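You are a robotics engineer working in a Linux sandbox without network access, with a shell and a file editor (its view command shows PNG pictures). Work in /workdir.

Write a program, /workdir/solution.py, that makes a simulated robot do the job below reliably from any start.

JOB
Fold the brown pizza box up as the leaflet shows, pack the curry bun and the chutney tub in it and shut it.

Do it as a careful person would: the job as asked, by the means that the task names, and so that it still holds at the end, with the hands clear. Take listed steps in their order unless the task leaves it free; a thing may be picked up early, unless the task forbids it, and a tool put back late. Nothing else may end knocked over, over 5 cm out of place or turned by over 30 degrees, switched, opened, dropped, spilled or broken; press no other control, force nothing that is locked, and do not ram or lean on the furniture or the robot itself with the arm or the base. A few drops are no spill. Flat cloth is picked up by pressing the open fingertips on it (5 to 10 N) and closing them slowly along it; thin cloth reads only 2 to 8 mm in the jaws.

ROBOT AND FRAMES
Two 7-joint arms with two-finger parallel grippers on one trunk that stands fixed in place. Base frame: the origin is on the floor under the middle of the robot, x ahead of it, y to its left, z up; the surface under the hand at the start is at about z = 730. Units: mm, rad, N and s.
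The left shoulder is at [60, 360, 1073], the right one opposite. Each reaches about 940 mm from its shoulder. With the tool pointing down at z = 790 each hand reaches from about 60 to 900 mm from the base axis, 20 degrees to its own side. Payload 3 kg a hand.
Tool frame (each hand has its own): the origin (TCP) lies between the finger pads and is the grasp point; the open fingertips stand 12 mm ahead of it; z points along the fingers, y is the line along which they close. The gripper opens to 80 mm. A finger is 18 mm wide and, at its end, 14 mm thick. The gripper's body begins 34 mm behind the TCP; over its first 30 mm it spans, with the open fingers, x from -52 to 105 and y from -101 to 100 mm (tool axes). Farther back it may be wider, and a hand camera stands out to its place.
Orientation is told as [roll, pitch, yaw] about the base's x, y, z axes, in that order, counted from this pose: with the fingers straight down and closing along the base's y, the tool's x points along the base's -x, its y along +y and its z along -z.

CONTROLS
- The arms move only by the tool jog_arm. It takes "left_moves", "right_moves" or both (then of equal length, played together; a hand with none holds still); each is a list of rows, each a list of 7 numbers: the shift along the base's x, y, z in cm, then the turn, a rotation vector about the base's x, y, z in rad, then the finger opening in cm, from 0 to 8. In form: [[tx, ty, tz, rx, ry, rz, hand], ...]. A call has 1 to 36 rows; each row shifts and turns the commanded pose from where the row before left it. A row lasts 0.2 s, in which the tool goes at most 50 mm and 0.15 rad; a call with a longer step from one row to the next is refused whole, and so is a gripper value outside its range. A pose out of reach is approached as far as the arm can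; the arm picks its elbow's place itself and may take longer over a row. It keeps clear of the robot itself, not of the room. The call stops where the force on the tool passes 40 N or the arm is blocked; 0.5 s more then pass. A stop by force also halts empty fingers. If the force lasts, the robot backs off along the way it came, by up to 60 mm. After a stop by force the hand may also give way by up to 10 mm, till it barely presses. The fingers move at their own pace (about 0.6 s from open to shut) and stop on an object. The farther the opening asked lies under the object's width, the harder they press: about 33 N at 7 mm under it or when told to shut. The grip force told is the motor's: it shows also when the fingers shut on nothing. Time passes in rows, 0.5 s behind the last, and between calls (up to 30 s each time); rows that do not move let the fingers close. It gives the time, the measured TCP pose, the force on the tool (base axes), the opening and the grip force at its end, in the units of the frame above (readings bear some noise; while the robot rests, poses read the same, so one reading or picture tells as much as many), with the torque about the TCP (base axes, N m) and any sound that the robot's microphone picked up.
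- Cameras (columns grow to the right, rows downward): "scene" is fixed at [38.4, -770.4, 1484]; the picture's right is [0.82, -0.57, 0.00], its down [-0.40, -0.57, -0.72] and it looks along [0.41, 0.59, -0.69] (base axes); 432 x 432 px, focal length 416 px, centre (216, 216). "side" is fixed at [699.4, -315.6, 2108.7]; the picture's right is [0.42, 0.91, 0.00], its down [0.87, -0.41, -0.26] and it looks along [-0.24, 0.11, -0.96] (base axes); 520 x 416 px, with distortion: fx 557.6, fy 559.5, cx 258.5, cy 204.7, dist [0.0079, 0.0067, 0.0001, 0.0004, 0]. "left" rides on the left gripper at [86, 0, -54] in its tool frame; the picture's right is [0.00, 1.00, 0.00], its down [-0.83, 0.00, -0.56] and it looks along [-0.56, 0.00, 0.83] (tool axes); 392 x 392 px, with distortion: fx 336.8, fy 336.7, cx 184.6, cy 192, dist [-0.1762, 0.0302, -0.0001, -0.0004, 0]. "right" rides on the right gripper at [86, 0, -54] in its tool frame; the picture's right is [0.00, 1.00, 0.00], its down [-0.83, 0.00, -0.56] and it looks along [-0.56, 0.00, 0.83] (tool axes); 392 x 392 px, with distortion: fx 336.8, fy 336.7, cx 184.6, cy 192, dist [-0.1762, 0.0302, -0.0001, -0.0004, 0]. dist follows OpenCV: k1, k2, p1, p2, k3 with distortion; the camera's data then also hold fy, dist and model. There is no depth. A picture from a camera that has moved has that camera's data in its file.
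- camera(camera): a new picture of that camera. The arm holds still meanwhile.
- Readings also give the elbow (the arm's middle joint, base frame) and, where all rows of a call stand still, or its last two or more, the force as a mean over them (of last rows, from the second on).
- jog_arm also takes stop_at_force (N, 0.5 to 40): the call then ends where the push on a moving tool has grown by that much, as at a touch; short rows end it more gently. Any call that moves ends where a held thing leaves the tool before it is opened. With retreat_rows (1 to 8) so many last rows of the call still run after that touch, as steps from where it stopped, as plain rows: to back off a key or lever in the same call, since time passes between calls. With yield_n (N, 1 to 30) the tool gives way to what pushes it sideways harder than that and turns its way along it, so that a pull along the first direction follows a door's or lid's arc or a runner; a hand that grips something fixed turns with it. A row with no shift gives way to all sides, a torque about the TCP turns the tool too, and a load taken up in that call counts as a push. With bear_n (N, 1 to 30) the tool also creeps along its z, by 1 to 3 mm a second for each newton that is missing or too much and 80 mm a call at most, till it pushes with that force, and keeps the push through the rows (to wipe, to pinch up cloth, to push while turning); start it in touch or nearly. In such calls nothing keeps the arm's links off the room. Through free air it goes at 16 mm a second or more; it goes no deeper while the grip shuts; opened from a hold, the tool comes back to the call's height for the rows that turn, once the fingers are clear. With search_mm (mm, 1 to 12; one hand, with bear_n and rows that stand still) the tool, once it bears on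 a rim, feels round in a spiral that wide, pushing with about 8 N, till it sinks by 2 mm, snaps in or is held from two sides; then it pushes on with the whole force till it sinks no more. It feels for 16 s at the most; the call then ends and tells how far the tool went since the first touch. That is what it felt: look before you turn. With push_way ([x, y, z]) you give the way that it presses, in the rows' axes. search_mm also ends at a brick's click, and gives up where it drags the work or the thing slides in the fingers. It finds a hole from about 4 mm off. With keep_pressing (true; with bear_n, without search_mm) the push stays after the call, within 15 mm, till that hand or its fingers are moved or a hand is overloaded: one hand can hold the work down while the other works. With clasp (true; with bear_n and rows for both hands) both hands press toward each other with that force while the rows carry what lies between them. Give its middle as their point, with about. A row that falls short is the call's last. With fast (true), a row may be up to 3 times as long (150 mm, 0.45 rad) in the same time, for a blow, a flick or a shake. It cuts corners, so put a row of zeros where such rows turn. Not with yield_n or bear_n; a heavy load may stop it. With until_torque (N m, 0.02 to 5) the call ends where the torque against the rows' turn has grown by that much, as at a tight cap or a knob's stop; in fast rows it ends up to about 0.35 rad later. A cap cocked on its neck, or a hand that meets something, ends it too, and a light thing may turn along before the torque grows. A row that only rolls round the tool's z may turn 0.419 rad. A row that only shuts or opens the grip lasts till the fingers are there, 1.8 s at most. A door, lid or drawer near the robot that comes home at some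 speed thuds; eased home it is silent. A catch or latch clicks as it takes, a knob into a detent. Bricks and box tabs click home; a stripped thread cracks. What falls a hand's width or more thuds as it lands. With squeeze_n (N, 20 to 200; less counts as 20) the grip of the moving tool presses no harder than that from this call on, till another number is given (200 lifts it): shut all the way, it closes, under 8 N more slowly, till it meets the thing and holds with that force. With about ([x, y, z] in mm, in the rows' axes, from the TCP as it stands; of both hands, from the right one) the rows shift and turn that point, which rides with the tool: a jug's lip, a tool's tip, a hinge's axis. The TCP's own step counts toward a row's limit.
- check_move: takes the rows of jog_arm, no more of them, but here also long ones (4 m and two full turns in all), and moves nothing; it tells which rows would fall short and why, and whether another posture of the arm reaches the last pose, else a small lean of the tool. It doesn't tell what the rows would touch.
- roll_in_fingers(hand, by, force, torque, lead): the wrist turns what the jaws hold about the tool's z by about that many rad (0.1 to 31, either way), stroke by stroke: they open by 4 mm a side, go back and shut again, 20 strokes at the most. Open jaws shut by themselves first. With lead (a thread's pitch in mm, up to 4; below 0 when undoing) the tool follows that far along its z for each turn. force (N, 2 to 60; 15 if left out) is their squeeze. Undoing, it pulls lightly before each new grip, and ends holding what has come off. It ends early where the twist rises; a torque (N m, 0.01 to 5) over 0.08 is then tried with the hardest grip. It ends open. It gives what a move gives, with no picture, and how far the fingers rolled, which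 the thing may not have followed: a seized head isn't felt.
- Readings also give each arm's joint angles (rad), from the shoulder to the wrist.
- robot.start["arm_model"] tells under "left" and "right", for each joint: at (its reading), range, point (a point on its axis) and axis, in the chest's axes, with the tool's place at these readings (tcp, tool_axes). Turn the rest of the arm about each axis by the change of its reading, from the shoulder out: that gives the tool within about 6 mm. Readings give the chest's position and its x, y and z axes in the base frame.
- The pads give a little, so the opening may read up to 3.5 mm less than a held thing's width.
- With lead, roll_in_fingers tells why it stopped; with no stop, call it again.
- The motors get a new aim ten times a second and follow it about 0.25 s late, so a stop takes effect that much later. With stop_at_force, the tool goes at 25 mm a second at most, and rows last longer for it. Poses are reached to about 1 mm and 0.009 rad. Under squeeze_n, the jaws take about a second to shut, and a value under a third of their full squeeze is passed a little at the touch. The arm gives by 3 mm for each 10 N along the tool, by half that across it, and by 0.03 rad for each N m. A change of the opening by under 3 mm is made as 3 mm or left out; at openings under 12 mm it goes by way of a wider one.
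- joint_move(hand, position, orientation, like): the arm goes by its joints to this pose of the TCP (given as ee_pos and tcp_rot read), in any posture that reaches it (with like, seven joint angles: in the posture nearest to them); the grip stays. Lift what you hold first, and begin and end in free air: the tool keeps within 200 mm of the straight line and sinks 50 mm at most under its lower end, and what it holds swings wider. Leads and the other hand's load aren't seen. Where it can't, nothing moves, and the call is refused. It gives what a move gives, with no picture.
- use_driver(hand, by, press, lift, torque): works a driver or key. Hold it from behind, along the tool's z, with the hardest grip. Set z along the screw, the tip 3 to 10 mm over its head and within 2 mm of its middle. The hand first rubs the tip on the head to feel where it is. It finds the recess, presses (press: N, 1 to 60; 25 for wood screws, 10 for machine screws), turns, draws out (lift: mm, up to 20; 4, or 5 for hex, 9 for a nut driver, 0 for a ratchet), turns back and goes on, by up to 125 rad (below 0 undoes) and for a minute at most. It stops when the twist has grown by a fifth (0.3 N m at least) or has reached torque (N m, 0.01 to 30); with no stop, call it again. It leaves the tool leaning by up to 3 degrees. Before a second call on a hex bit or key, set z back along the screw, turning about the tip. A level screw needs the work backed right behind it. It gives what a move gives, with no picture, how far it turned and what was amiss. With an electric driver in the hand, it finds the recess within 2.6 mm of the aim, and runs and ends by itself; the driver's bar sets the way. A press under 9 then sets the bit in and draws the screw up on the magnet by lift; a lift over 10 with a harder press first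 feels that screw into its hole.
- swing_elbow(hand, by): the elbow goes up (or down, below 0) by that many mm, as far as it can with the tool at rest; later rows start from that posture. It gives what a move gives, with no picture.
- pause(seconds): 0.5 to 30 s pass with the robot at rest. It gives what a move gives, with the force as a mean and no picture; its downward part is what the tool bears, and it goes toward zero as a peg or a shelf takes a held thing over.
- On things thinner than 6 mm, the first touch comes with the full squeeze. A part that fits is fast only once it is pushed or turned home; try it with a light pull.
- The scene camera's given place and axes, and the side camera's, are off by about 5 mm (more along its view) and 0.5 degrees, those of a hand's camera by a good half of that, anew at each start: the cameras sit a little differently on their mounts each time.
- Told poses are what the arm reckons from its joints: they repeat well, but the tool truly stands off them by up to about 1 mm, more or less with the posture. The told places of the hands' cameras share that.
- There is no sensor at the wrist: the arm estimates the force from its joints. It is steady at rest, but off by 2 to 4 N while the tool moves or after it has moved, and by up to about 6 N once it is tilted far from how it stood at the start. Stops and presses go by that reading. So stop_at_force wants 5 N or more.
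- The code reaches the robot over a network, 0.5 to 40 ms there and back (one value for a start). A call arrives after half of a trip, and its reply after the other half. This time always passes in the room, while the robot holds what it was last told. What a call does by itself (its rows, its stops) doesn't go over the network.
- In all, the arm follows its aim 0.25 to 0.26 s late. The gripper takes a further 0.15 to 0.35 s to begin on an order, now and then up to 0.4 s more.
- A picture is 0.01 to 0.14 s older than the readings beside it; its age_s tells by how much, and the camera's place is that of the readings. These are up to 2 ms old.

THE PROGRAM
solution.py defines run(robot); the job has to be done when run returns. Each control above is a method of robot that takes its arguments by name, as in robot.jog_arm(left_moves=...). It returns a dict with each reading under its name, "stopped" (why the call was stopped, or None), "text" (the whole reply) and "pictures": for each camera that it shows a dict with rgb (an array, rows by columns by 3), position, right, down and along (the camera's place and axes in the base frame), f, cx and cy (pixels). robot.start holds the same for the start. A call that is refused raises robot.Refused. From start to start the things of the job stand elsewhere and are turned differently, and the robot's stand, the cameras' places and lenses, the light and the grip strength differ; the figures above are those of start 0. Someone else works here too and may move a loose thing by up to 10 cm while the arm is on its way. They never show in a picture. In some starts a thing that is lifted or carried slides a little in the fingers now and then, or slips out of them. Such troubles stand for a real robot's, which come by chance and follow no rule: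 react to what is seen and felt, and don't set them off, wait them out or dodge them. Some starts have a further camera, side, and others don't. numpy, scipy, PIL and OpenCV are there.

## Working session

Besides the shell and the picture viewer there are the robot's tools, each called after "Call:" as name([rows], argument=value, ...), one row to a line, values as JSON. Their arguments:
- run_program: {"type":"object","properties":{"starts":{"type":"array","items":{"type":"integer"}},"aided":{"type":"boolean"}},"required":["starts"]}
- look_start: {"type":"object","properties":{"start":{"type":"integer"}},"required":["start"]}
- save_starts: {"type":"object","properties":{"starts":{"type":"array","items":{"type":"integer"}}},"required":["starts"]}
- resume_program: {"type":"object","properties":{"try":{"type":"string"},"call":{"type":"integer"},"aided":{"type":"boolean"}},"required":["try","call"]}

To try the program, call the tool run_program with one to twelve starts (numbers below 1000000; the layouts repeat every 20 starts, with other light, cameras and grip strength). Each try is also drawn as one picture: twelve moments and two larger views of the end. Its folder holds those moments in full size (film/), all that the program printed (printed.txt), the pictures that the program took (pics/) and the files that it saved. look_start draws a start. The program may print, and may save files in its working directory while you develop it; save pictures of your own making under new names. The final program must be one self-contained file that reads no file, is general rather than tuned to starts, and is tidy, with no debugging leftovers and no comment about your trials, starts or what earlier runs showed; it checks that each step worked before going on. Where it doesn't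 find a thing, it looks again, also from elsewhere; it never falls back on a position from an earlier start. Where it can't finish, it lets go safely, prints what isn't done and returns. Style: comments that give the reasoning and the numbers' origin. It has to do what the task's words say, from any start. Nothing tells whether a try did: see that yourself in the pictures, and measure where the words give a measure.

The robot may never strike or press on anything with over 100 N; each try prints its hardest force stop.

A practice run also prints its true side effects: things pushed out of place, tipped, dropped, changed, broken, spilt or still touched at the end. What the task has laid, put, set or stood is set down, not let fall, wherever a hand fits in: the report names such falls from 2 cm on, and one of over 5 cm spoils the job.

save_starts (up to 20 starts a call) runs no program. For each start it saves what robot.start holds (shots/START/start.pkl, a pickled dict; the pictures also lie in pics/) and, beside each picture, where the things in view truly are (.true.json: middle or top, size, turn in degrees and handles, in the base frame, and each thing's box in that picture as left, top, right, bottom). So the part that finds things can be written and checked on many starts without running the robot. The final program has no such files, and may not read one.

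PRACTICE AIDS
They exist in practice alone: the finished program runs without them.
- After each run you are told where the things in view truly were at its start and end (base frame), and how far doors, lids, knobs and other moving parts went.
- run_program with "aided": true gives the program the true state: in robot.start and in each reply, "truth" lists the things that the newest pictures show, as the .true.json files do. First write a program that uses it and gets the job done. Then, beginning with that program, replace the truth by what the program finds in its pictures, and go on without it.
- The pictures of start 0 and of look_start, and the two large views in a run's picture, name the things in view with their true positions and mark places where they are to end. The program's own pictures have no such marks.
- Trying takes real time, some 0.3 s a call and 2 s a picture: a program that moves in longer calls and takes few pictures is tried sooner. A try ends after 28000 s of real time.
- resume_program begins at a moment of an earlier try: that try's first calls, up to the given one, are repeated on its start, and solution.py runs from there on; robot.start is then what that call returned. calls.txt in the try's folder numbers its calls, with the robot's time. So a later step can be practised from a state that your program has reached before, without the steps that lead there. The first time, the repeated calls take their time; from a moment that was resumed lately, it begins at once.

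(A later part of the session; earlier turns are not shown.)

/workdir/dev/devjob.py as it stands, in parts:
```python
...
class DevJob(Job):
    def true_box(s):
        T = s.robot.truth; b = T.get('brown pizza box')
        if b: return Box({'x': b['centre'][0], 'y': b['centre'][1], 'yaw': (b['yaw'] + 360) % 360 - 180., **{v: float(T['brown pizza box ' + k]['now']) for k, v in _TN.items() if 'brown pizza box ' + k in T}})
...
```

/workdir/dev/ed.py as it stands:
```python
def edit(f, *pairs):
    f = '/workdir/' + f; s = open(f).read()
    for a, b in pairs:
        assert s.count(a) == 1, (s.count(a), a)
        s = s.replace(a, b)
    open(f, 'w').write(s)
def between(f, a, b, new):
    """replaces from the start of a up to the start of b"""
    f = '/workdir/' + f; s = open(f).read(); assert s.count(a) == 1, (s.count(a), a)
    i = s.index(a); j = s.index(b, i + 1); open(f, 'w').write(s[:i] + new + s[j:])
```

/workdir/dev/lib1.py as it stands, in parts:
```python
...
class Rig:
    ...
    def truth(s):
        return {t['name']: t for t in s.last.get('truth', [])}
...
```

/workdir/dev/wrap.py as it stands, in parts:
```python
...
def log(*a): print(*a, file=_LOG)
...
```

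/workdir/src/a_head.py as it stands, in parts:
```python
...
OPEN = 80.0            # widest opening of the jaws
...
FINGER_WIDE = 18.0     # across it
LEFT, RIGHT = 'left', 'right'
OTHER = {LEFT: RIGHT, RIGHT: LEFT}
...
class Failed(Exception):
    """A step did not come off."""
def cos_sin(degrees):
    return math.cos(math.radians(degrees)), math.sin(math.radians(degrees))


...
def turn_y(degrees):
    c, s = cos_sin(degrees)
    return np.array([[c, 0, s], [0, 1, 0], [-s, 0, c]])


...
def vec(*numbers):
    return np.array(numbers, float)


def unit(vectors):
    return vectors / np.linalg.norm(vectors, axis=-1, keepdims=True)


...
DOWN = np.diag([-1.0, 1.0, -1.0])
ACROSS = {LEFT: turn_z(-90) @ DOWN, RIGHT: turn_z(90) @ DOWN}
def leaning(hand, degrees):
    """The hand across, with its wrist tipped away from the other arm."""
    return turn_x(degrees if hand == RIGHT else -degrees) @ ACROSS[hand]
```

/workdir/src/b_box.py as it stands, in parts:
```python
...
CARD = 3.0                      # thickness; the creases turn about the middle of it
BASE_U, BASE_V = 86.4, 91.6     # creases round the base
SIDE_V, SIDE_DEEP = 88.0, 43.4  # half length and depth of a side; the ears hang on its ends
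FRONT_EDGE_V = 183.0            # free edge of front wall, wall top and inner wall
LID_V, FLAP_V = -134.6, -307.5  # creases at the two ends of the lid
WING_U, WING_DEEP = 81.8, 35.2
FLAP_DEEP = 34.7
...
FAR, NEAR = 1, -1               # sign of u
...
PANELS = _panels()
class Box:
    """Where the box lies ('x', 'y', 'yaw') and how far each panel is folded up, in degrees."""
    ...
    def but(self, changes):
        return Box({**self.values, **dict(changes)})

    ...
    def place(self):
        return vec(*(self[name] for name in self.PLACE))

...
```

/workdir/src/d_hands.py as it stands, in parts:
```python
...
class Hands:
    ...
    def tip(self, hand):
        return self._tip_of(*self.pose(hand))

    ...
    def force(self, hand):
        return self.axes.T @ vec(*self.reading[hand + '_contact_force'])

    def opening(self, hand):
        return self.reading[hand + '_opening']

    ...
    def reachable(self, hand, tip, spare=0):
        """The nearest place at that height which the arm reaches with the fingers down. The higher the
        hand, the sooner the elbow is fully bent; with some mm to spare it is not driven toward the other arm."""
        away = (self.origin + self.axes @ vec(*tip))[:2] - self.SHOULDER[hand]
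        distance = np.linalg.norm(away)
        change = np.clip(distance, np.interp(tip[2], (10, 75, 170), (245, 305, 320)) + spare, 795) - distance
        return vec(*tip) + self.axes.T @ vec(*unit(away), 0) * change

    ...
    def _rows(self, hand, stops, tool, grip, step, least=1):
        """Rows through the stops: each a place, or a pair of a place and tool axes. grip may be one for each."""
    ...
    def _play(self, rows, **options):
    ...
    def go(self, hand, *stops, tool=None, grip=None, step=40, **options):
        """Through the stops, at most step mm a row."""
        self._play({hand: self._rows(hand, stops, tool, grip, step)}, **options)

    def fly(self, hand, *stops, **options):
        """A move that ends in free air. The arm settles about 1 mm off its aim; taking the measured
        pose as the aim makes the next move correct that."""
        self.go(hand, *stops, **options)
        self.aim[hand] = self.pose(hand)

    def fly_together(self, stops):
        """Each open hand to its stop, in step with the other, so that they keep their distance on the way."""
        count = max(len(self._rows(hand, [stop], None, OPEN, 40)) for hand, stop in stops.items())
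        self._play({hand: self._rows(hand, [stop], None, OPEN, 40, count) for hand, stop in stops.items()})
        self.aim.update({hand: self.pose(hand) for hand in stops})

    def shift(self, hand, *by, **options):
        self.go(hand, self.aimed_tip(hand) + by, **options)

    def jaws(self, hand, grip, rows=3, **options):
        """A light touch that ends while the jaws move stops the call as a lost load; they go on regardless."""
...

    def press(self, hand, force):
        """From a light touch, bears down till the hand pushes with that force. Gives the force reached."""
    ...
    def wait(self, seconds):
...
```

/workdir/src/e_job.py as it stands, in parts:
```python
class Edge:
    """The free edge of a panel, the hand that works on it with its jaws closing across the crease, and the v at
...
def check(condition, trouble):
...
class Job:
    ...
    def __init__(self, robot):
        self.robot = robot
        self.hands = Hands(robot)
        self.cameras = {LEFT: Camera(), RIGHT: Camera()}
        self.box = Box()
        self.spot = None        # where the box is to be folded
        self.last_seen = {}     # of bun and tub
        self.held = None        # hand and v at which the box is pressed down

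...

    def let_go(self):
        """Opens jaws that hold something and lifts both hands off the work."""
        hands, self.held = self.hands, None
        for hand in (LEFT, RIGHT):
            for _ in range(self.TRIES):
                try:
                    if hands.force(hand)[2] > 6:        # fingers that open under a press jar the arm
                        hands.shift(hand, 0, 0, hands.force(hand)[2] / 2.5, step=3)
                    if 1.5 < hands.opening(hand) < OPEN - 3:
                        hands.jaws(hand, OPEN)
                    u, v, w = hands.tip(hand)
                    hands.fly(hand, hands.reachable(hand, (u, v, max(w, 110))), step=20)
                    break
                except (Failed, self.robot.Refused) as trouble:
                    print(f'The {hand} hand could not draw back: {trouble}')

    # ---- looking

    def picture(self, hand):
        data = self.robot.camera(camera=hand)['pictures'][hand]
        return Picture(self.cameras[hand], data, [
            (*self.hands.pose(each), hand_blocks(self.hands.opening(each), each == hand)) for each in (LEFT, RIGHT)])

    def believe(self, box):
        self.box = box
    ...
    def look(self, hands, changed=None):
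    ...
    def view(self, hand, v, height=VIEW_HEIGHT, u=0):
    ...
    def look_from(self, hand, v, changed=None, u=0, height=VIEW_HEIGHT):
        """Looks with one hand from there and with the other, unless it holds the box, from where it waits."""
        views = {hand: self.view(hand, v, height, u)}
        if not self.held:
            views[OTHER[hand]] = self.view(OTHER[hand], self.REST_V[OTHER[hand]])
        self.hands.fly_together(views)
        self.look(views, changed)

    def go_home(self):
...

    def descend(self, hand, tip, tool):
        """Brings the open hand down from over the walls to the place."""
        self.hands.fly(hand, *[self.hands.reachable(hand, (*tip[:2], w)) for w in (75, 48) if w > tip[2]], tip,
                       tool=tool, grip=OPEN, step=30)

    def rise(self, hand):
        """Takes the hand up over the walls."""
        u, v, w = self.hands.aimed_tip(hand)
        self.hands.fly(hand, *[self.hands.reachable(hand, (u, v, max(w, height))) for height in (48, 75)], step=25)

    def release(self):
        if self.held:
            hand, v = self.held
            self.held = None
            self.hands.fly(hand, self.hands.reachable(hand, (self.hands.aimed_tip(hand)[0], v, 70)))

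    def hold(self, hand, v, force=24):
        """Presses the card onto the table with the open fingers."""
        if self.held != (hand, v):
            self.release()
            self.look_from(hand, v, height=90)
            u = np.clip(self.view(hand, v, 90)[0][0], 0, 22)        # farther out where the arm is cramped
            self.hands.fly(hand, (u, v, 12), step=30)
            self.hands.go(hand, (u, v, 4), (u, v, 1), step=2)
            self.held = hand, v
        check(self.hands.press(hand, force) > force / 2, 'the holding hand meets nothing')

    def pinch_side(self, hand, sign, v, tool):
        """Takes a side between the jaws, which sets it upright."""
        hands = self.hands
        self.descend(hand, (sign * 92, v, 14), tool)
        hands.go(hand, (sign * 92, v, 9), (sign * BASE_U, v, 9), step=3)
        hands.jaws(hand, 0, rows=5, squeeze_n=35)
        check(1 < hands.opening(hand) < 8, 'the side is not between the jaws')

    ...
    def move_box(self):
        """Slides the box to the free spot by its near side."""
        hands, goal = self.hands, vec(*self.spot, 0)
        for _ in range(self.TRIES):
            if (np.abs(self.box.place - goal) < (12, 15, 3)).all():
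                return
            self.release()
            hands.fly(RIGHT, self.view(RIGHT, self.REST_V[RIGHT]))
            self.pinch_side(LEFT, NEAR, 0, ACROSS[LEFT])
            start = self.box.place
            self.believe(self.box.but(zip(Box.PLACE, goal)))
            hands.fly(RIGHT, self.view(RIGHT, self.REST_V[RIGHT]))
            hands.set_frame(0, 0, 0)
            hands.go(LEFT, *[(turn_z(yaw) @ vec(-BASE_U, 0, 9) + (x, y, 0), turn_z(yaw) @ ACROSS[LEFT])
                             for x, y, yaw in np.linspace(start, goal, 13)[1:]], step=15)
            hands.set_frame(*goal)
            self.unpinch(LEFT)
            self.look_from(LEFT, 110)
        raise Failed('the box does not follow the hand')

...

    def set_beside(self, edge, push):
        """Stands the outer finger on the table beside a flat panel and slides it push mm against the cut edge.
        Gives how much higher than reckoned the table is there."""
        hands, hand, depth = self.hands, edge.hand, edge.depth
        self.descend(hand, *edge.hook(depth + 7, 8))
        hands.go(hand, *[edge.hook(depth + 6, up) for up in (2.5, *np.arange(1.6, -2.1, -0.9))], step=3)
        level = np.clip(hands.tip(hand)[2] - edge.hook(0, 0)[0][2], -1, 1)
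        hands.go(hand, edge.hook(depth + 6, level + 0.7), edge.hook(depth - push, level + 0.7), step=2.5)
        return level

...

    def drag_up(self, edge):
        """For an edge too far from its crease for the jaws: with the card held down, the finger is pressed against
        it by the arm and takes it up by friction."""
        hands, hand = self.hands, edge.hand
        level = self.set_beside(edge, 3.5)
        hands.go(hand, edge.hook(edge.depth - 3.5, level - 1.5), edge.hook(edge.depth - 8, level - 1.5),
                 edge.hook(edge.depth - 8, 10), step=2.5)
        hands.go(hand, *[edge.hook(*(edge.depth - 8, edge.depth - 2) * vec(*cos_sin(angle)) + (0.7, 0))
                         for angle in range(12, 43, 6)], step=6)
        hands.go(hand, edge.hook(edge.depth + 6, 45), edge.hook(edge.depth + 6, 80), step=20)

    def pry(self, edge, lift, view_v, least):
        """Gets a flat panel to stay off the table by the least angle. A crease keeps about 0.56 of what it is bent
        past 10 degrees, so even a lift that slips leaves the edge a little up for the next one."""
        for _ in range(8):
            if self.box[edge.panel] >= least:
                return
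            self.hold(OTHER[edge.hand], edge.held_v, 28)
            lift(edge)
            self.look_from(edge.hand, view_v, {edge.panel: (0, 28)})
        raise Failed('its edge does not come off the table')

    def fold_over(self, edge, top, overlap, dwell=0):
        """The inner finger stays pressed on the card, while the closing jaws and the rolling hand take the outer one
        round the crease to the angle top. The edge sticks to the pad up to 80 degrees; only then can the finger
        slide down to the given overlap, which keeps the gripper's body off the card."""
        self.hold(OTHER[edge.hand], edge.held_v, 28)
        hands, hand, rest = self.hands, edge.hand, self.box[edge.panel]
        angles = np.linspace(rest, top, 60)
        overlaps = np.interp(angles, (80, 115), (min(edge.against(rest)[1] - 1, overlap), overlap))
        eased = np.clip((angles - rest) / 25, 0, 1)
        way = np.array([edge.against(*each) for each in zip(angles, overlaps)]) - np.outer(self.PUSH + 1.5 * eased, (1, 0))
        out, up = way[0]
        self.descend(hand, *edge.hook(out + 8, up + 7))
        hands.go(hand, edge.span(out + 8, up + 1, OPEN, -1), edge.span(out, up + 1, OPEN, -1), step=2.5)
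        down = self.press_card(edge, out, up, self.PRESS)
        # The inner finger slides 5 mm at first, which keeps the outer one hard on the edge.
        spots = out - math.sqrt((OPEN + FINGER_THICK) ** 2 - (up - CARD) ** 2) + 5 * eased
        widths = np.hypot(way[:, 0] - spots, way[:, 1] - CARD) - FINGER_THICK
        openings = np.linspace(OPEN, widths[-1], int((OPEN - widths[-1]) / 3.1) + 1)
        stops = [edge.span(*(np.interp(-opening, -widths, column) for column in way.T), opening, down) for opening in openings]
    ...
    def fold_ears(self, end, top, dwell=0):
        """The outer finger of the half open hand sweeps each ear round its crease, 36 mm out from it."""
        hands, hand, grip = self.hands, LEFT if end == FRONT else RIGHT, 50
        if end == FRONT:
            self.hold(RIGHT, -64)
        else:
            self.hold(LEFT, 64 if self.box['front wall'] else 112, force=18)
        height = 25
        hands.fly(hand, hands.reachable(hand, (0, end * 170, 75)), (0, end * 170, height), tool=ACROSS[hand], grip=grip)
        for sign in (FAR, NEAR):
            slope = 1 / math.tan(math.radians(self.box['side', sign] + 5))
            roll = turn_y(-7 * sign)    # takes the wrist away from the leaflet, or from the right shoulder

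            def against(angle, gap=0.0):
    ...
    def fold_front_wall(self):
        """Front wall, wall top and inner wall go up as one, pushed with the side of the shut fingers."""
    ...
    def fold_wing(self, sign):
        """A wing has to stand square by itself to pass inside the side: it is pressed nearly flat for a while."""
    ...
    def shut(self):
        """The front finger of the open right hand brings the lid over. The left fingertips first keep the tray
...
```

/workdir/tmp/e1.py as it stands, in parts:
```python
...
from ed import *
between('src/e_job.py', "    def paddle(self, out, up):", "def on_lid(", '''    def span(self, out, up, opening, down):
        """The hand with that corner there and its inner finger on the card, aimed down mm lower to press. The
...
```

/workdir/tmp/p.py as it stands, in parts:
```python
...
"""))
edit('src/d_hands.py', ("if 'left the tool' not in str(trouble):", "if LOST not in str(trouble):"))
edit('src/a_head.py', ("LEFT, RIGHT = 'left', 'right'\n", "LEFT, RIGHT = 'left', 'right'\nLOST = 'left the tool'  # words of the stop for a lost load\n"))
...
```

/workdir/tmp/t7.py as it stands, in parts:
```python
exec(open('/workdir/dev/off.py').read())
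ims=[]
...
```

```bash
cd /workdir; for d in $(ls runs | grep -E "^06[0-4]"); do echo "--- $d"; ./lg $d "^==|!!|STOP|SHORT|pry.*=|bend.*=|pry.*box" 400 | sed -E 's/stopped in //; s/the force on the tool passed its limit at/F/; s/\(the readings.*//; s/ [LR]\([-0-9. ]+\) F\([-0-9 ]+\)//g; s/short by.*//; s/elbows.*//' | cut -c1-90 | awk '/fold the front wall/{p=1} p{print}' | tr '\n' ';' | cut -c1-1500; echo; done; sed -n '/^class Edge/,/^def on_lid/p' tmp/src_bak1/e_job.py; grep -n "def fold_wing" -A24 tmp/src_bak1/e_job.py;  grep -n "def fold_side" -A10 tmp/src_bak1/e_job.py; grep -n "def hold" -A16 tmp/src_bak1/e_job.py
```

```text
--- 060_start4

--- 061_start4

--- 062_start1
== fold the front wall up t=201 ;[109] pry Ls=65 Rs=66 Rfe=55 fw=33 wt=21 iw=12;[110] pry Rfe=52 fw=11 wt=7 iw=0;[114] bend Ls=61 Rs=62 Lfe=110 Rfe=110 fw=99 wt=16 iw=8;[115] bend Lfe=62 Rfe=63 fw=46 wt=8 iw=1;== lock the inner wall t=228 ;== move the tray within reach t=278 ;== set the back ears t=278 ;== fold the near wing t=320 ;[171] pry box<455 -125 732 1/0>;[172] pry box<463 -126 732 0/0>;[178] pry box<469 -127 731 -1/0>;[179] pry box<480 -129 732 -4/0>;[185] pry box<483 -130 731 -4/0>;[186] pry box<492 -132 732 -6/0>;[192] pry box<500 -135 732 -7/0>;[193] pry Rw=33 box<513 -139 732 -9/0>;[194] pry Rw=11 box<511 -138 732 -9/0>;[198] bend Rw=164 box<517 -139 732 -10/0>;[200] bend Rw=99 box<515 -139 732 -10/0>;== fold the far wing t=409 ;[214] pry g80.1/1.4N box<517 -142 732 -11/0>;[221] pry g80.1/1.3N box<519 -143 732 -13/0>;[228] pry g80.1/1.3N box<521 -143 732 -13/0>;[235] pry g80.1/1.6N box<523 -143 732 -15/0>;[236] pry Lw=11 box<525 -144 732 -15/0>;!! fold the far wing Failed('its edge does not come off the table');[260] bend Lw=150;== fold the flap t=525 ;[270] hold SHORT row 1 (row 1: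 the arm is stretched; ;!! fold the flap Failed('left hand out of reach, approached as far as the arm can: row 1 (;[286] hold SHORT row 7 (row 7: the arm is stretched; ;!! fold the flap Failed('left hand out of reach, approached as far as the arm can: row 7 (;[302] hold SHORT row 1 (row 1: the arm is stretched; ;!! fold the flap Failed('left hand out of reach, approached as far as the 

--- 062_start10

--- 062_start13
== fold the front wall up t=220 ;[131] pry Ls=66 fw=30 wt=24 iw=13;[132] pry fw=9 wt=7 iw=0;[136] bend Ls=61 Rs=62 Lfe=108 Rfe=109 fw=98 wt=16 iw=7;[137] bend Lfe=62 Rfe=62 fw=45 wt=9 iw=1;== lock the inner wall t=260 ;== move the tray within reach t=309 ;== set the back ears t=309 ;== fold the near wing t=350 ;[194] pry box<454 -119 732 1/0>;[195] pry box<461 -119 732 0/0>;[202] pry box<474 -121 732 -2/0>;[209] pry box<486 -124 732 -4/0>;[215] pry box<491 -125 732 -5/0>;[216] pry box<503 -129 732 -7/0>;!! fold the near wing Failed('its edge does not come off the table');[239] pry box<506 -129 732 -8/0>;[240] pry box<513 -131 732 -9/0>;[246] pry box<516 -133 732 -9/0>;[247] pry box<526 -135 732 -11/0>;[254] pry box<536 -139 732 -13/0>;[260] pry box<543 -143 732 -14/0>;[261] pry box<550 -146 732 -16/0>;!! fold the near wing Failed('its edge does not come off the table');[284] pry box<553 -146 732 -16/0>;[285] pry box<560 -149 732 -18/0>;[291] pry box<563 -151 732 -18/0>;[292] pry box<575 -157 732 -21/0>;[298] pry box<580 -160 732 -21/0>;[299] pry box<587 -165 732 -23/0>;[305] pry box<592 -168 734 -24/1>;[306] pry Rw=3 box<598 -172 735 -25/2>;!! fold the near wing Failed('its edge does not come off the table');

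--- 062_start6
== fold the front wall up t=272 ;[140] pry Ls=65 Rs=66 Lfe=56 fw=35 wt=19 iw=12 box<484 -186 731 1/0>;[141] pry Lfe=54 fw=12 wt=6 iw=1;[145] bend Ls=62 Rs=62 Lfe=111 Rfe=111 fw=100 wt=17 iw=9;[146] bend Lfe=63 Rfe=63 fw=46 wt=7 iw=1;== lock the inner wall t=299 ;!! lock the inner wall Failed('the walls spring open');[198] lock_inner_wall Lfe=77 fw=46 STOP row 9 (left hand): F 46 N ;!! lock the inner wall Failed('row 9 (left hand): F 46 N ;[222] lock_inner_wall g29.9/0.9N Lfe=78 fw=46 STOP row 9 (left hand): F 43 N ;!! lock the inner wall Failed('row 9 (left hand): F 43 N ;

--- 063_start13

--- 064_start13

class Edge:
    """The free edge of a panel, and the lower corner of the finger that works on it."""

    def __init__(self, panel, hand, crease, outward, depth, tool, grip, corner):
        self.panel, self.hand, self.depth, self.tool, self.grip = panel, hand, depth, tool, grip
        self.outward = vec(*outward, 0)
        self.start = vec(*crease, 0) - corner[0] * self.outward - vec(0, 0, corner[1])

    @classmethod
    def hooked(cls, panel, hand, u, v, depth):
        """By the inner face of one finger of the open hand, rolled a little to keep the other one off the card."""
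        sign = panel[1]
        return cls(panel, hand, (sign * u, v), (sign, 0), depth, turn_y(2.5 * sign) @ ACROSS[hand], OPEN, (39.5, -2.3))

    def at(self, out, up):
        """Where the fingertips' middle is with that corner so far out from the crease and up from the table."""
        return self.start + out * self.outward + vec(0, 0, up)

    def arc(self, angle, into, under):
        """The corner against the panel standing at that angle, under mm below its edge and pressed into it."""
        c, s = cos_sin(angle)
        if angle > 90:
            out, up = (self.depth - under) * c, (self.depth - under) * s
        else:
            out, up = (self.depth - into) * c, (self.depth - 0.3 * into) * s - under
        return self.at(out + CARD / 2 * s, up + CARD / 2 * (1 - c))


def on_lid(back_wall, lid, along, u=0.0, inside=0.0):
401:    def fold_wing(self, sign):
402-        """A wing has to stand square by itself to pass inside the side: it is pressed down flat for a while."""
403-        if sign == NEAR:
404-            hand, v, view_v = LEFT, -187, -120
405-            self.hold(RIGHT, -298, view_v)
406-        else:
407-            hand, v, view_v = RIGHT, -278, -330
408-            self.hold(LEFT, -165, view_v)
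409-        edge = Edge.hooked(('wing', sign), hand, WING_U, v, WING_DEEP)
410-        self.pry(edge, 12, view_v)
411-        self.bend(edge, 160, 9, dwell=20, press=[edge.at(-25, up) for up in (9, 7, 5)])
412-        self.look_from(hand, view_v, {edge.panel: (0, 110)}, u=75 * sign)
413-        check(self.box[edge.panel] > 82, 'it springs back too far')
414-
415-    def fold_flap(self):
416-        """The flap has to stay about 15 degrees short of square: its spring is what holds the lid shut."""
417-        place = 'flap', RIGHT, (0, FLAP_V), (0, -1), FLAP_DEEP
418-        self.hold(LEFT, -185, -350)
419-        self.pry(Edge(*place, DOWN, 0, (-FINGER_THICK, 0)), 8, -350)
420-        self.bend(Edge(*place, ACROSS[RIGHT], 0, (-FINGER_WIDE / 2, 0)), 145, 8)
421-        self.release()
422-        self.hands.fly_both(self.view(LEFT, 55), (self.view(RIGHT, -260, u=-40)[0], DOWN), grip=OPEN)     # along the crease
423-        self.look([LEFT, RIGHT], {'flap': (0, 110)})
424-        check(self.box['flap'] > 55, 'it springs back too far')
425-
315:    def fold_side(self, sign):
316-        edge = Edge.hooked(('side', sign), LEFT, BASE_U, 58, SIDE_DEEP)
317-        self.hold(RIGHT, -55, 130)
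318-        self.pry(edge, 12, 130)
319-        self.bend(edge, 128, 10, dwell=20)
320-        self.look_from(LEFT, 130, {edge.panel: (0, 90)}, u=80 * sign)
321-        check(self.box[edge.panel] > 50, 'it does not stay up')
322-
323-    def fold_ears(self, end, top, dwell=0):
324-        """The outer finger of the half open hand sweeps each ear round its crease, 36 mm out from it."""
325-        hands, hand, grip = self.hands, LEFT if end == FRONT else RIGHT, 50
215:    def hold(self, hand, v, other_v, force=27):
216-        """Presses the card onto the table with the open fingers, while the other hand waits at other_v.
217-        The friction of 27 N stands up to a bite; 40 N would stop the arm."""
218-        hands, other = self.hands, LEFT if hand == RIGHT else RIGHT
219-        if self.held == (hand, v):
220-            return
221-        self.release()
222-        stops = {hand: self.view(hand, v, 90), other: self.view(other, other_v)}
223-        hands.fly_both(stops[LEFT], stops[RIGHT], grip=OPEN)
224-        self.look([other, hand])
225-        hands.fly(hand, (0, v, 12), tool=ACROSS[hand], step=30)
226-        hands.go(hand, (0, v, 4), (0, v, 3 - force / 3.5), step=2)
227-        self.held = hand, v
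228-        for _ in range(3):
229-            missing = force - hands.force(hand)[2]
230-            if missing < 2.5:
231-                return
--
516:    def holds(self, least=0.6):
517-        """Empty jaws read under 0.3 N. The reading is noisy, so a low one is taken again."""
518-        for _ in range(3):
519-            if self.hands.grip_force(LEFT) > least:
520-                return True
521-            self.hands.wait(0.5)
522-        return False
523-
524-    def carry(self, tip, **options):
525-        """So light a grip may be told as lost when it is not. After any other stop the thing is set down."""
526-        for _ in range(self.TRIES):
527-            try:
528-                self.hands.fly(LEFT, tip, **options)
529-                check(self.holds(), 'it has slipped out of the jaws')
530-                return
531-            except Failed as trouble:
532-                check(self.holds(), 'it has slipped out of the jaws')
```

```bash
cd /workdir; ./lg 062_start1 . 170 | sed -n '18,34p;50,72p'
```

```text
[23] pry L(-85.5 59.1 2.1) F(-25 7 13) g80.1/1.0N R(3.4 -54.3 2.9) F(8 -6 24) box<469 -12 731 -34/0>
[24] pry L(-73.9 60.1 29.3) F(-17 7 5) R(4.4 -53.9 3.0) F(10 -5 25) Rs=39 box<471 -13 731 -34/0>
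[25] pry L(-96.0 57.8 81.6) F(0 -1 0) R(3.3 -53.5 3.0) F(8 -4 24) Rs=14
[26] look_from L(0.0 130.1 170.0) F(-2 -1 0) R(3.1 -53.4 3.0) F(7 -3 24)
    fit 0.97 0.1s err(0.4 1.1 -0.0) Rs 15/14
[28] bend L(-96.6 57.4 9.3) F(-1 -1 3) R(0.1 -54.3 3.0) F(6 -3 25) box<470 -11 731 -34/0>
[29] bend L(-31.3 58.1 32.3) F(-13 -0 6) R(0.4 -54.1 3.0) F(7 -2 23) Rs=120
[30] wait L(-30.5 58.3 32.4) F(-11 1 6) R(0.7 -54.0 3.0) F(8 -1 23)
[31] bend L(-87.3 58.0 87.4) F(-1 -1 -2) R(0.4 -53.7 3.0) F(6 -0 23) Rs=71
[32] look_from L(-79.4 129.3 170.9) F(-1 0 0) R(0.3 -53.7 2.9) F(7 -1 23)
    fit 0.93 0.2s err(0.5 1.3 -0.5) Rs 68/71
== move the blank to free room t=69 elbows [array([ 199.,  424., 1361.]), array([ 350., -432., 1204.])]
[34] release R(-0.3 -53.6 70.6) F(-0 1 -0)
[35] move_box R(469.7 -530.0 169.8) F(1 1 -0)
[36] look_from L(-0.7 61.1 169.9) F(-3 1 2) leaf<743 -170 863 -90/0>
    fit 0.99 0.1s err(0.8 0.8 -0.3)
[38] pinch_side L(-92.4 -0.3 13.7) F(-1 -0 3)
[55] pry L(84.4 60.1 2.0) F(11 3 4) g80.1/1.4N R(-0.6 -54.6 3.1) F(-5 -2 26) box<451 -137 731 1/0>
[56] pry L(67.5 57.2 29.9) F(1 -0 0) R(-1.5 -54.4 2.9) F(-6 -1 25) Ls=4
[57] pry L(96.2 57.8 82.4) F(-3 1 0) R(-1.2 -54.3 2.9) F(-5 -1 24)
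[58] look_from L(0.3 130.2 170.5) F(0 0 -1) R(-1.0 -54.3 2.9) F(-5 -1 25)
    fit 0.99 0.1s err(0.9 0.0 0.4) Ls 4/4
[60] pry L(97.3 57.3 8.4) F(-0 -0 2) R(1.2 -54.8 3.0) F(-4 -0 24)
[61] pry L(96.5 58.8 2.1) F(-3 1 4) R(1.3 -54.8 3.0) F(-4 -0 24)
[62] pry L(84.3 60.5 2.2) F(14 -0 3) g80.1/1.3N R(0.1 -54.3 2.9) F(-8 -1 25) box<448 -136 731 3/0>
[63] pry L(71.6 60.5 31.4) F(9 3 3) g80.1/1.4N R(-0.2 -54.3 2.9) F(-8 -1 25) Ls=46
[64] pry L(95.7 57.9 83.5) F(-2 -1 0) R(0.6 -54.3 2.9) F(-6 1 25) Ls=18
[65] look_from L(-0.6 130.1 170.2) F(-1 0 2) R(0.7 -54.3 2.9) F(-6 1 25)
    fit 0.98 0.2s err(0.8 0.5 0.2) Ls 19/18
[67] bend L(95.7 57.8 10.9) F(-0 1 2) R(1.3 -54.8 2.9) F(-6 1 26)
[68] bend L(32.7 59.1 32.5) F(11 -0 3) g80.1/0.9N R(1.2 -54.5 2.9) F(-5 1 25) Ls=115
[69] wait L(32.0 59.2 32.3) F(9 1 4) g80.1/1.7N R(0.9 -54.5 2.9) F(-6 1 25)
[70] bend L(86.7 58.4 85.4) F(-3 -1 2) R(1.1 -54.5 2.9) F(-5 2 24) Ls=68
[71] look_from L(80.3 130.3 169.9) F(-1 1 2) R(1.3 -54.6 2.9) F(-6 -1 27)
    fit 0.93 0.2s err(0.7 0.7 0.4) Ls 66/68
== fold the back ears in t=152 elbows [array([ 277.,  345., 1317.]), array([ 299., -523., 1225.])]
[73] release R(0.5 -55.5 70.8) F(-1 0 -0)
[74] fly_both L(0.4 111.6 89.5) F(-2 -1 1) R(-0.5 -129.8 169.7) F(1 1 0)
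    fit 0.99 0.2s err(1.1 0.2 0.2)
[77] hold L(-0.3 112.2 13.2) F(-1 0 2)
```

```bash
cd /workdir; grep -n "def fold_front_wall" -A12 tmp/src_bak1/e_job.py; sed -n '/^class Edge/,/^def on_lid/p' tmp/src_bak2/e_job.py | grep -A14 "def paddle"; grep -n "def fold_flap" -A14 tmp/src_bak2/e_job.py;  grep -n "def fold_front_wall" -A12 tmp/src_bak2/e_job.py; ./lg 062_start1 . 150 | sed -n '/fold the front wall/,/lock the inner/p'; ./lg 059 . 150 | sed -n '/fold the flap/,/raise back/p'
```

```text
357:    def fold_front_wall(self):
358-        """Front wall, wall top and inner wall go up as one, pushed with the side of the shut fingers."""
359-        edge = Edge('front wall', LEFT, (0, BASE_V), (0, 1), FRONT_EDGE_V - BASE_V, ACROSS[LEFT], 0, (-FINGER_WIDE / 2, 0))
360-        self.hold(RIGHT, -55, 130)
361-        self.pry(edge, 9, 170)
362-        self.bend(edge, 110, 15)
363-        self.look_from(LEFT, 170, {'front wall': (0, 90)})
364-        check(self.box['front wall'] > 30, 'it does not stay up')
365-
366-    def lock_inner_wall(self):
367-        """The rear finger pushes the inner wall over the ears and down, the jaws press it against the front
368-        wall till its tabs are in their slots. Meanwhile the right hand sets one side after the other
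369-        upright, so that its ear gets between the two walls."""
    def paddle(self, out, up):
        """The shut hand, turned by a quarter, with the corner of its fingers' sides there."""
        return self.at(out + FINGER_WIDE / 2, up), ACROSS[self.hand]

    def arc(self, angle, into, under):
        """Out and up for a finger against the panel at that angle, under mm below its edge and pressed into it."""
        c, s = cos_sin(angle)
        if angle > 90:
            out, up = (self.depth - under) * c, (self.depth - under) * s
        else:
            out, up = (self.depth - into) * c, (self.depth - 0.3 * into) * s - under
        return out + CARD / 2 * s, up + CARD / 2 * (1 - c)

    def span(self, angle, opening, down):
        """The hand with its outer finger on the edge at that angle and the inner one on the card, aimed down mm lower."""
477:    def fold_flap(self):
478-        """The flap has to stay about 15 degrees short of square: its spring is what holds the lid shut."""
479-        edge = Edge('flap', RIGHT, (0, FLAP_V), (0, -1), FLAP_DEEP)
480-        self.stand_by(LEFT, -100, -350)
481-        self.pry(edge, self.pinch_up, -350)
482-        self.hold(LEFT, -185, -350)
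483-        self.bend(edge, edge.paddle, 145, 8)
484-        self.release()
485-        self.hands.fly_both(self.view(LEFT, 55), (self.view(RIGHT, -260, u=-40)[0], DOWN), grip=OPEN)     # along the crease
486-        self.look([LEFT, RIGHT], {'flap': (0, 110)})
487-        check(self.box['flap'] > 55, 'it springs back too far')
488-
489-    def raise_lid(self):
490-        """The lid is lifted by its far wing till it stays off the table, then pushed upright from behind."""
491-        hands = self.hands
407:    def fold_front_wall(self):
408-        """Front wall, wall top and inner wall go up as one, pushed with the side of the shut fingers."""
409-        edge = Edge('front wall', LEFT, (0, BASE_V), (0, 1), FRONT_EDGE_V - BASE_V)
410-        self.hold(RIGHT, -62, 130)
411-        self.pry(edge, self.drag_up, 170)
412-        self.bend(edge, edge.paddle, 110, 15)
413-        self.look_from(LEFT, 170, {'front wall': (0, 90)})
414-        check(self.box['front wall'] > 30, 'it does not stay up')
415-
416-    def lock_inner_wall(self):
417-        """The rear finger pushes the inner wall over the ears and down, the jaws press it against the front
418-        wall till its tabs are in their slots. Meanwhile the right hand sets one side after the other
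419-        upright, so that its ear gets between the two walls."""
== fold the front wall up t=201 elbows [array([ 239.,  345., 1346.]), array([ 299., -510., 1237.])]
[106] pry L(0.5 198.7 8.2) F(-1 -1 4) R(-0.0 -54.6 2.8) F(-3 -3 28)
[107] pry L(0.7 198.1 0.4) F(-2 1 7) R(-0.0 -54.5 2.8) F(-3 -3 27)
[108] pry L(1.1 190.1 0.4) F(-5 20 14) R(0.2 -54.8 2.8) F(-3 -4 28)
[109] pry L(0.6 156.5 64.0) F(-2 6 2) R(0.3 -55.7 2.7) F(-2 -5 28) Ls=65 Rs=66 Rfe=55 fw=33 wt=21 iw=12
[110] pry L(0.2 198.3 79.7) F(-1 0 1) R(0.3 -55.6 2.7) F(-2 -5 27) Rfe=52 fw=11 wt=7 iw=0
[111] look_from L(0.6 170.5 169.9) F(-1 0 1) R(0.3 -55.6 2.7) F(-2 -4 27)
    fit 0.97 0.2s err(1.4 0.0 0.1) Rbe 86/76 fw 13/11 wt 0/7
[113] bend L(-0.4 197.1 8.8) F(-2 -1 2) R(-0.1 -53.8 2.7) F(-2 -5 29)
[114] bend L(0.8 77.5 74.3) F(-0 5 3) R(-0.1 -53.6 2.7) F(-1 -4 27) Ls=61 Rs=62 Lfe=110 Rfe=110 fw=99 wt=16 iw=8
[115] bend L(0.6 179.7 130.8) F(-1 -0 1) R(0.0 -53.5 2.7) F(-1 -4 26) Lfe=62 Rfe=63 fw=46 wt=8 iw=1
[116] look_from L(0.1 171.0 170.1) F(-1 -1 -0) R(0.0 -53.5 2.7) F(-1 -4 28)
    fit 0.76 0.3s err(1.9 -0.4 -0.3) Lfe 52/62 Rfe 52/63 Rbe 86/76 fw 49/46 wt 0/8
== lock the inner wall t=228 elbows [array([ 215.,  358., 1360.]), array([ 299., -510., 1237.])]
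```

```bash
cd /workdir; cp tmp/src_bak3/* src/; cat > tmp/e2.py <<'EOF'
import sys; sys.path.insert(0, '/workdir/dev')
from ed import *
f = 'src/e_job.py'
between(f, 'class Edge:', 'def on_lid', '''class Edge:
    """The free edge of a panel, and the hand that works on it. Across the box that is done with the pad of the open
    hand's outer finger, along it with the side of the shut fingers."""

    def __init__(self, panel, hand, crease, outward, depth, lean=0.0):
        self.panel, self.hand, self.depth, self.lean = panel, hand, depth, lean
        self.crease, self.outward = vec(*crease, 0), vec(*outward, 0)
        self.grip = OPEN if outward[0] else 0

    def finger(self, out, up, lean=0.0):
        """The hand with that finger's lower corner so far out from the crease and up from the table."""
        corner = self.crease + out * self.outward + vec(0, 0, up)
        if self.grip:
            tool = turn_y(2.5 * self.outward[0]) @ leaning(self.hand, self.lean)    # the other finger clears the card
            return corner - OPEN / 2 * unit(tool[:, 1] * (tool[:, 1] @ self.outward)) + (0, 0, 0.5 + sag(self.lean)), tool
        return corner + FINGER_WIDE / 2 * self.outward - (0, 0, sag(lean)), leaning(self.hand, lean)

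    def against(self, angle, into, under):
        """The finger against the panel at that angle, under mm below its edge and pressed into it. The shut hand
        leans more and more, which keeps its body away from the other one."""
        c, s = cos_sin(angle)
        if angle > 90:
            out, up = (self.depth - under) * c, (self.depth - under) * s
        else:
            out, up = (self.depth - into) * c, (self.depth - 0.3 * into) * s - under
        return self.finger(out + CARD / 2 * s, up + CARD / 2 * (1 - c), max(angle - 50, 0) / 4)


def sag(lean):
    """How far the lower corner of a leaning finger lies under the middle of its tip."""
    return FINGER_WIDE / 2 * cos_sin(lean)[1]


''')
between(f, '    def let_go(self):', '    # ---- looking', '''    def let_go(self):
        """Opens jaws that hold something, lifts both hands off the work and takes them apart."""
        hands, self.held = self.hands, None

        def open_up(hand):
            if hands.force(hand)[2] > 6:        # fingers that open under a press jar the arm
                hands.shift(hand, 0, 0, hands.force(hand)[2] / 2.5, step=3)
            if 1.5 < hands.opening(hand) < OPEN - 3:
                hands.jaws(hand, OPEN)

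        def lift(height, apart):
            tips = {LEFT: hands.tip(LEFT) + (0, apart, 0), RIGHT: hands.tip(RIGHT) - (0, apart, 0)}
            hands.fly_together({hand: hands.reachable(hand, (u, v, max(w, height))) for hand, (u, v, w) in tips.items()},
                               grip=None, step=20)

        for move in (lambda: open_up(LEFT), lambda: open_up(RIGHT), lambda: lift(60, 0), lambda: lift(120, 40)):
            for _ in range(2):
                try:
                    move()
                    break
                except (Failed, self.robot.Refused) as trouble:
                    print(f'A hand could not draw back: {trouble}')

''')
edit(f, ('''        if not self.held:
            views[OTHER[hand]] = self.view(OTHER[hand], self.REST_V[OTHER[hand]])
''', '''        if not self.held:
            other_v = max(self.REST_V[LEFT], v + 190) if hand == RIGHT else min(self.REST_V[RIGHT], v - 190)
            views[OTHER[hand]] = self.view(OTHER[hand], other_v)
'''))
between(f, '    def descend(self', '    def rise(self', '''    def descend(self, hand, tip, tool, grip=OPEN):
        """Brings the hand down from over the walls to the place."""
        self.hands.fly(hand, *[self.hands.reachable(hand, (*tip[:2], w)) for w in (75, 48) if w > tip[2]], tip,
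                       tool=tool, grip=grip, step=30)

''')
between(f, '    def release(self):', '    def pinch_side', '''    def release(self):
        if self.held:
            hand, self.held = self.held[0], None
            self.hands.shift(hand, 0, 0, 14, step=7)
            self.rise(hand)

    def hold(self, hand, v, force=27, lean=0, stop_u=0):
        """Presses the card onto the table with the open fingers. Their friction stands up to about half that force;
        with one of them beside the card's edge at stop_u, they stand up to more."""
        hands = self.hands
        if self.held != (hand, v, lean, stop_u):
            self.release()
            self.look_from(hand, v, height=90)
            side = np.sign(stop_u)
            u = stop_u - side * (OPEN / 2 - 2) if side else np.clip(self.view(hand, v, 90)[0][0], 0, 22)   # where cramped
            self.descend(hand, (u + 3 * side, v, 12 + sag(lean)), leaning(hand, lean))
            hands.go(hand, (u, v, 4.5 + sag(lean)), (u, v, 1 + sag(lean)), step=2.5)
            self.held = hand, v, lean, stop_u
        check(hands.press(hand, force) > force / 2, 'the holding hand meets nothing')

''')
edit(f, ('''            self.pinch_side(LEFT, NEAR, 0, ACROSS[LEFT])
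            start''', '''            self.release()
            hands.fly(RIGHT, self.view(RIGHT, self.REST_V[RIGHT]))
            self.pinch_side(LEFT, NEAR, 0, ACROSS[LEFT])
            start'''))
between(f, '    def set_beside(self', '    def fold_ears(self', '''    def drag_up(self, edge):
        """The fingertip stands on the table beside a flat panel, is pressed against its cut edge and takes it up by
        friction. That takes about 14 N on the edge. Tells whether the panel still rode on the finger at 48 degrees."""
        hands, hand, depth = self.hands, edge.hand, edge.depth
        self.descend(hand, *edge.finger(depth + 7, 8), edge.grip)
        hands.go(hand, *[edge.finger(depth + 6, up) for up in (2.5, *np.arange(1.6, -2.1, -0.9))], step=3)
        level = np.clip(hands.tip(hand)[2] - edge.finger(0, 0)[0][2], -1, 1)        # of the table, as the arm reckons
        bite = ((depth + 6, 0.8), (depth - 3.5, 0.8), (depth - 3.5, -2.5), (depth - 9, -2.5))
        hands.go(hand, *[edge.finger(out, up + level) for out, up in bite], step=2.5)
        into = 9 + np.clip((21 - hands.force(hand) @ edge.outward) / 2.5, -3, 4)        # the arms give 1 mm for 2.5 N
        hands.go(hand, edge.finger(depth - into, level - 2.5), step=2.5)
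        hands.go(hand, *[edge.against(angle, into + angle / 20, 2.5 - level) for angle in range(6, 49, 7)], step=8)
        hands.go(hand, edge.finger(depth + 6, 35), step=20)
        self.rise(hand)

    def pry(self, edge, steady, view_v):
        """Gets a flat panel to stay off the table. A crease keeps about 0.56 of what it is bent past 10 degrees."""
        for _ in range(6):
            steady()
            if self.box[edge.panel] > 6:
                return
            self.drag_up(edge)
            self.look_from(edge.hand, view_v, {edge.panel: (0, 28)})
        raise Failed('its edge does not come off the table')

    def bend(self, edge, top, under, dwell=0, press=()):
        """Slides the finger under a pried panel and carries it over to the angle top. The longer the crease is
        kept there, the less it springs back."""
        hands, hand, depth, rest = self.hands, edge.hand, edge.depth, self.box[edge.panel]
        out = depth * cos_sin(rest)[0]
        self.descend(hand, *edge.finger(out + 8, 8), edge.grip)
        way = [edge.against(angle, 5, under) for angle in (*range(20, top, 10), top) if angle > rest]
        hands.go(hand, edge.finger(out + 5, 2), edge.finger(out - 3, 2), *way, *press, step=6)
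        if dwell:
            hands.wait(dwell)
        hands.go(hand, *[edge.against(angle, 5, under) for angle in range(top - 10, 60, -15)],
                 edge.finger(0.8 * depth + 5, 0.75 * depth), edge.finger(0.8 * depth + 5, depth + 30), step=20)

    def fold_side(self, sign):
        edge = Edge(('side', sign), LEFT, (sign * BASE_U, 62), (sign, 0), SIDE_DEEP)
        self.pry(edge, lambda: self.hold(RIGHT, -42, lean=18), 130)
        self.bend(edge, 128, 10, dwell=20)
        self.look_from(LEFT, 130, {edge.panel: (0, 90)}, u=80 * sign)       # from the middle, 50 degrees look like none
        check(self.box[edge.panel] > 50, 'it does not stay up')

''')
edit(f, ('''            self.hold(RIGHT, -64)
        else:''', '''            self.hold(RIGHT, -64, force=24)
        else:'''))
between(f, '    def fold_front_wall(self', '    def lock_inner_wall', '''    def fold_front_wall(self):
        """Front wall, wall top and inner wall go up as one."""
        edge = Edge('front wall', LEFT, (0, BASE_V), (0, 1), FRONT_EDGE_V - BASE_V)
        self.pry(edge, lambda: self.hold(RIGHT, -64), 170)
        self.bend(edge, 110, 15)
        self.look_from(LEFT, 170, {'front wall': (0, 90)})
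        check(self.box['front wall'] > 30, 'it does not stay up')

''')
between(f, '    def fold_wing(self', '    def raise_lid', '''    def fold_wing(self, sign):
        """A wing has to stand square by itself to pass inside the side: it is pressed nearly flat for a while. The
        left hand has the near wing and the right one the far wing; each props its own while the other works."""
        places = {NEAR: (LEFT, -177, 0), FAR: (RIGHT, -276, 18)}        # hand, v and lean
        hand, v, lean = places[sign]
        edge, view_v = Edge(('wing', sign), hand, (sign * WING_U, v), (sign, 0), WING_DEEP, lean), -110 if sign == NEAR else -370
        holder, held_v, held_lean = places[-sign]
        c, s = cos_sin(self.box['wing', -sign])
        stop_u = -sign * (WING_U + max(WING_DEEP * c, 0) + CARD / 2 * s)
        self.pry(edge, lambda: self.hold(holder, held_v, lean=held_lean, stop_u=stop_u), view_v)
        self.bend(edge, 160, 9, dwell=20, press=[edge.finger(-25, up) for up in (9, 7, 5)])
        self.look_from(hand, view_v, {edge.panel: (0, 110)}, u=75 * sign)
        check(self.box[edge.panel] > 82, 'it springs back too far')

    def fold_flap(self):
        """The flap has to stay about 15 degrees short of square: its spring is what holds the lid shut."""
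        edge = Edge('flap', RIGHT, (0, FLAP_V), (0, -1), FLAP_DEEP)
        self.pry(edge, lambda: self.hold(LEFT, -185), -380)
        self.bend(edge, 145, 8)
        self.release()
        self.hands.fly_together({LEFT: self.view(LEFT, 100), RIGHT: (self.view(RIGHT, -260, u=-40)[0], DOWN)})     # along the crease
        self.look([LEFT, RIGHT], {'flap': (0, 110)})
        check(self.box['flap'] > 55, 'it springs back too far')

''')
edit(f, ('''        self.held = None        # hand and v at which the box is pressed down''', '''        self.held = None        # by which hand, and how, the box is pressed down'''))
edit('src/d_hands.py', ('''    def fly_together(self, stops):
        """Each open hand to its stop, in step with the other, so that they keep their distance on the way."""
        count = max(len(self._rows(hand, [stop], None, OPEN, 40)) for hand, stop in stops.items())
        self._play({hand: self._rows(hand, [stop], None, OPEN, 40, count) for hand, stop in stops.items()})
''', '''    def fly_together(self, stops, grip=OPEN, step=40):
        """Each hand to its stop, in step with the other, so that they keep their distance on the way."""
        count = max(len(self._rows(hand, [stop], None, grip, step)) for hand, stop in stops.items())
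        self._play({hand: self._rows(hand, [stop], None, grip, step, count) for hand, stop in stops.items()})
'''))
edit(f, ('''. That takes about 14 N on the edge. Tells whether the panel still rode on the finger at 48 degrees."""''', '''. That takes about 14 N on the edge."""'''))
EOF
python3 tmp/e2.py
cat > tmp/study3.py <<'EOF'

def _setup(self):
    self.robot.truth.update({t['name']: t for t in self.robot.start['truth']})
    self.believe(Box(zip(Box.PLACE, self.true_box().place))); self.go_home()
    self.hands.fly_together({LEFT: self.view(LEFT, 170), RIGHT: self.view(RIGHT, -300)}); self.picture(RIGHT)
    self.spot = vec(450, -100)
def _look(self, hands, changed=None):
    T = self.true_box(); self.believe(T.but({k: 0.0 for k in PANELS if abs(T[k]) < 2.5}))
DevJob.look = _look
def _soft(self, f):
    try: f()
    except Failed as e: log('!!', e); self.let_go(); self.go_home(); self.look(())
Job.steps = lambda self: [('setup', lambda: _setup(self))] + [(n, lambda f=f: _soft(self, f)) for n, f in (
    ('near side', lambda: self.fold_side(NEAR)), ('move', self.move_box), ('far side', lambda: self.fold_side(FAR)),
    ('near wing', lambda: self.fold_wing(NEAR)), ('far wing', lambda: self.fold_wing(FAR)), ('flap', self.fold_flap))]
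EOF
./mk extra=tmp/study3.py; python3 - <<'EOF'
import sys; sys.path.insert(0,'/workdir')
exec(''.join(open(f).read() for f in sorted(__import__('glob').glob('/workdir/src/*.py'))))
np.set_printoptions(precision=2, suppress=True)
for sign in (1,-1):
  for hand,lean in ((LEFT,0),(RIGHT,18)):
    e=Edge('x',hand,(sign*80,0),(sign,0),35,lean); tip,tool=e.finger(35,0)
    cs=[tip+tool@vec(x,y,0) for x in (-9,9) for y in (-54,-40,40,54)]
    print(sign,hand,tip,[c for c in cs if c[2]<5])
EOF
```

```text
1 left [75.04 -0.    2.24] [array([21.09, -9.  ,  4.6 ]), array([35.08, -9.  ,  3.99]), array([115. ,  -9. ,   0.5]), array([128.99,  -9.  ,  -0.11]), array([21.09,  9.  ,  4.6 ]), array([35.08,  9.  ,  3.99]), array([115. ,   9. ,   0.5]), array([128.99,   9.  ,  -0.11])]
1 right [75.04  0.    5.03] [array([128.87,  -8.56,  -0.11]), array([114.88,  -8.56,   0.5 ]), array([34.95, -8.56,  3.99]), array([20.97, -8.56,  4.6 ])]
-1 left [-75.04   0.     2.24] [array([-128.99,   -9.  ,   -0.11]), array([-115. ,   -9. ,    0.5]), array([-35.08,  -9.  ,   3.99]), array([-21.09,  -9.  ,   4.6 ]), array([-128.99,    9.  ,   -0.11]), array([-115. ,    9. ,    0.5]), array([-35.08,   9.  ,   3.99]), array([-21.09,   9.  ,   4.6 ])]
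-1 right [-75.04  -0.     5.03] [array([-20.97,  -8.56,   4.6 ]), array([-34.95,  -8.56,   3.99]), array([-114.88,   -8.56,    0.5 ]), array([-128.87,   -8.56,   -0.11])]
```

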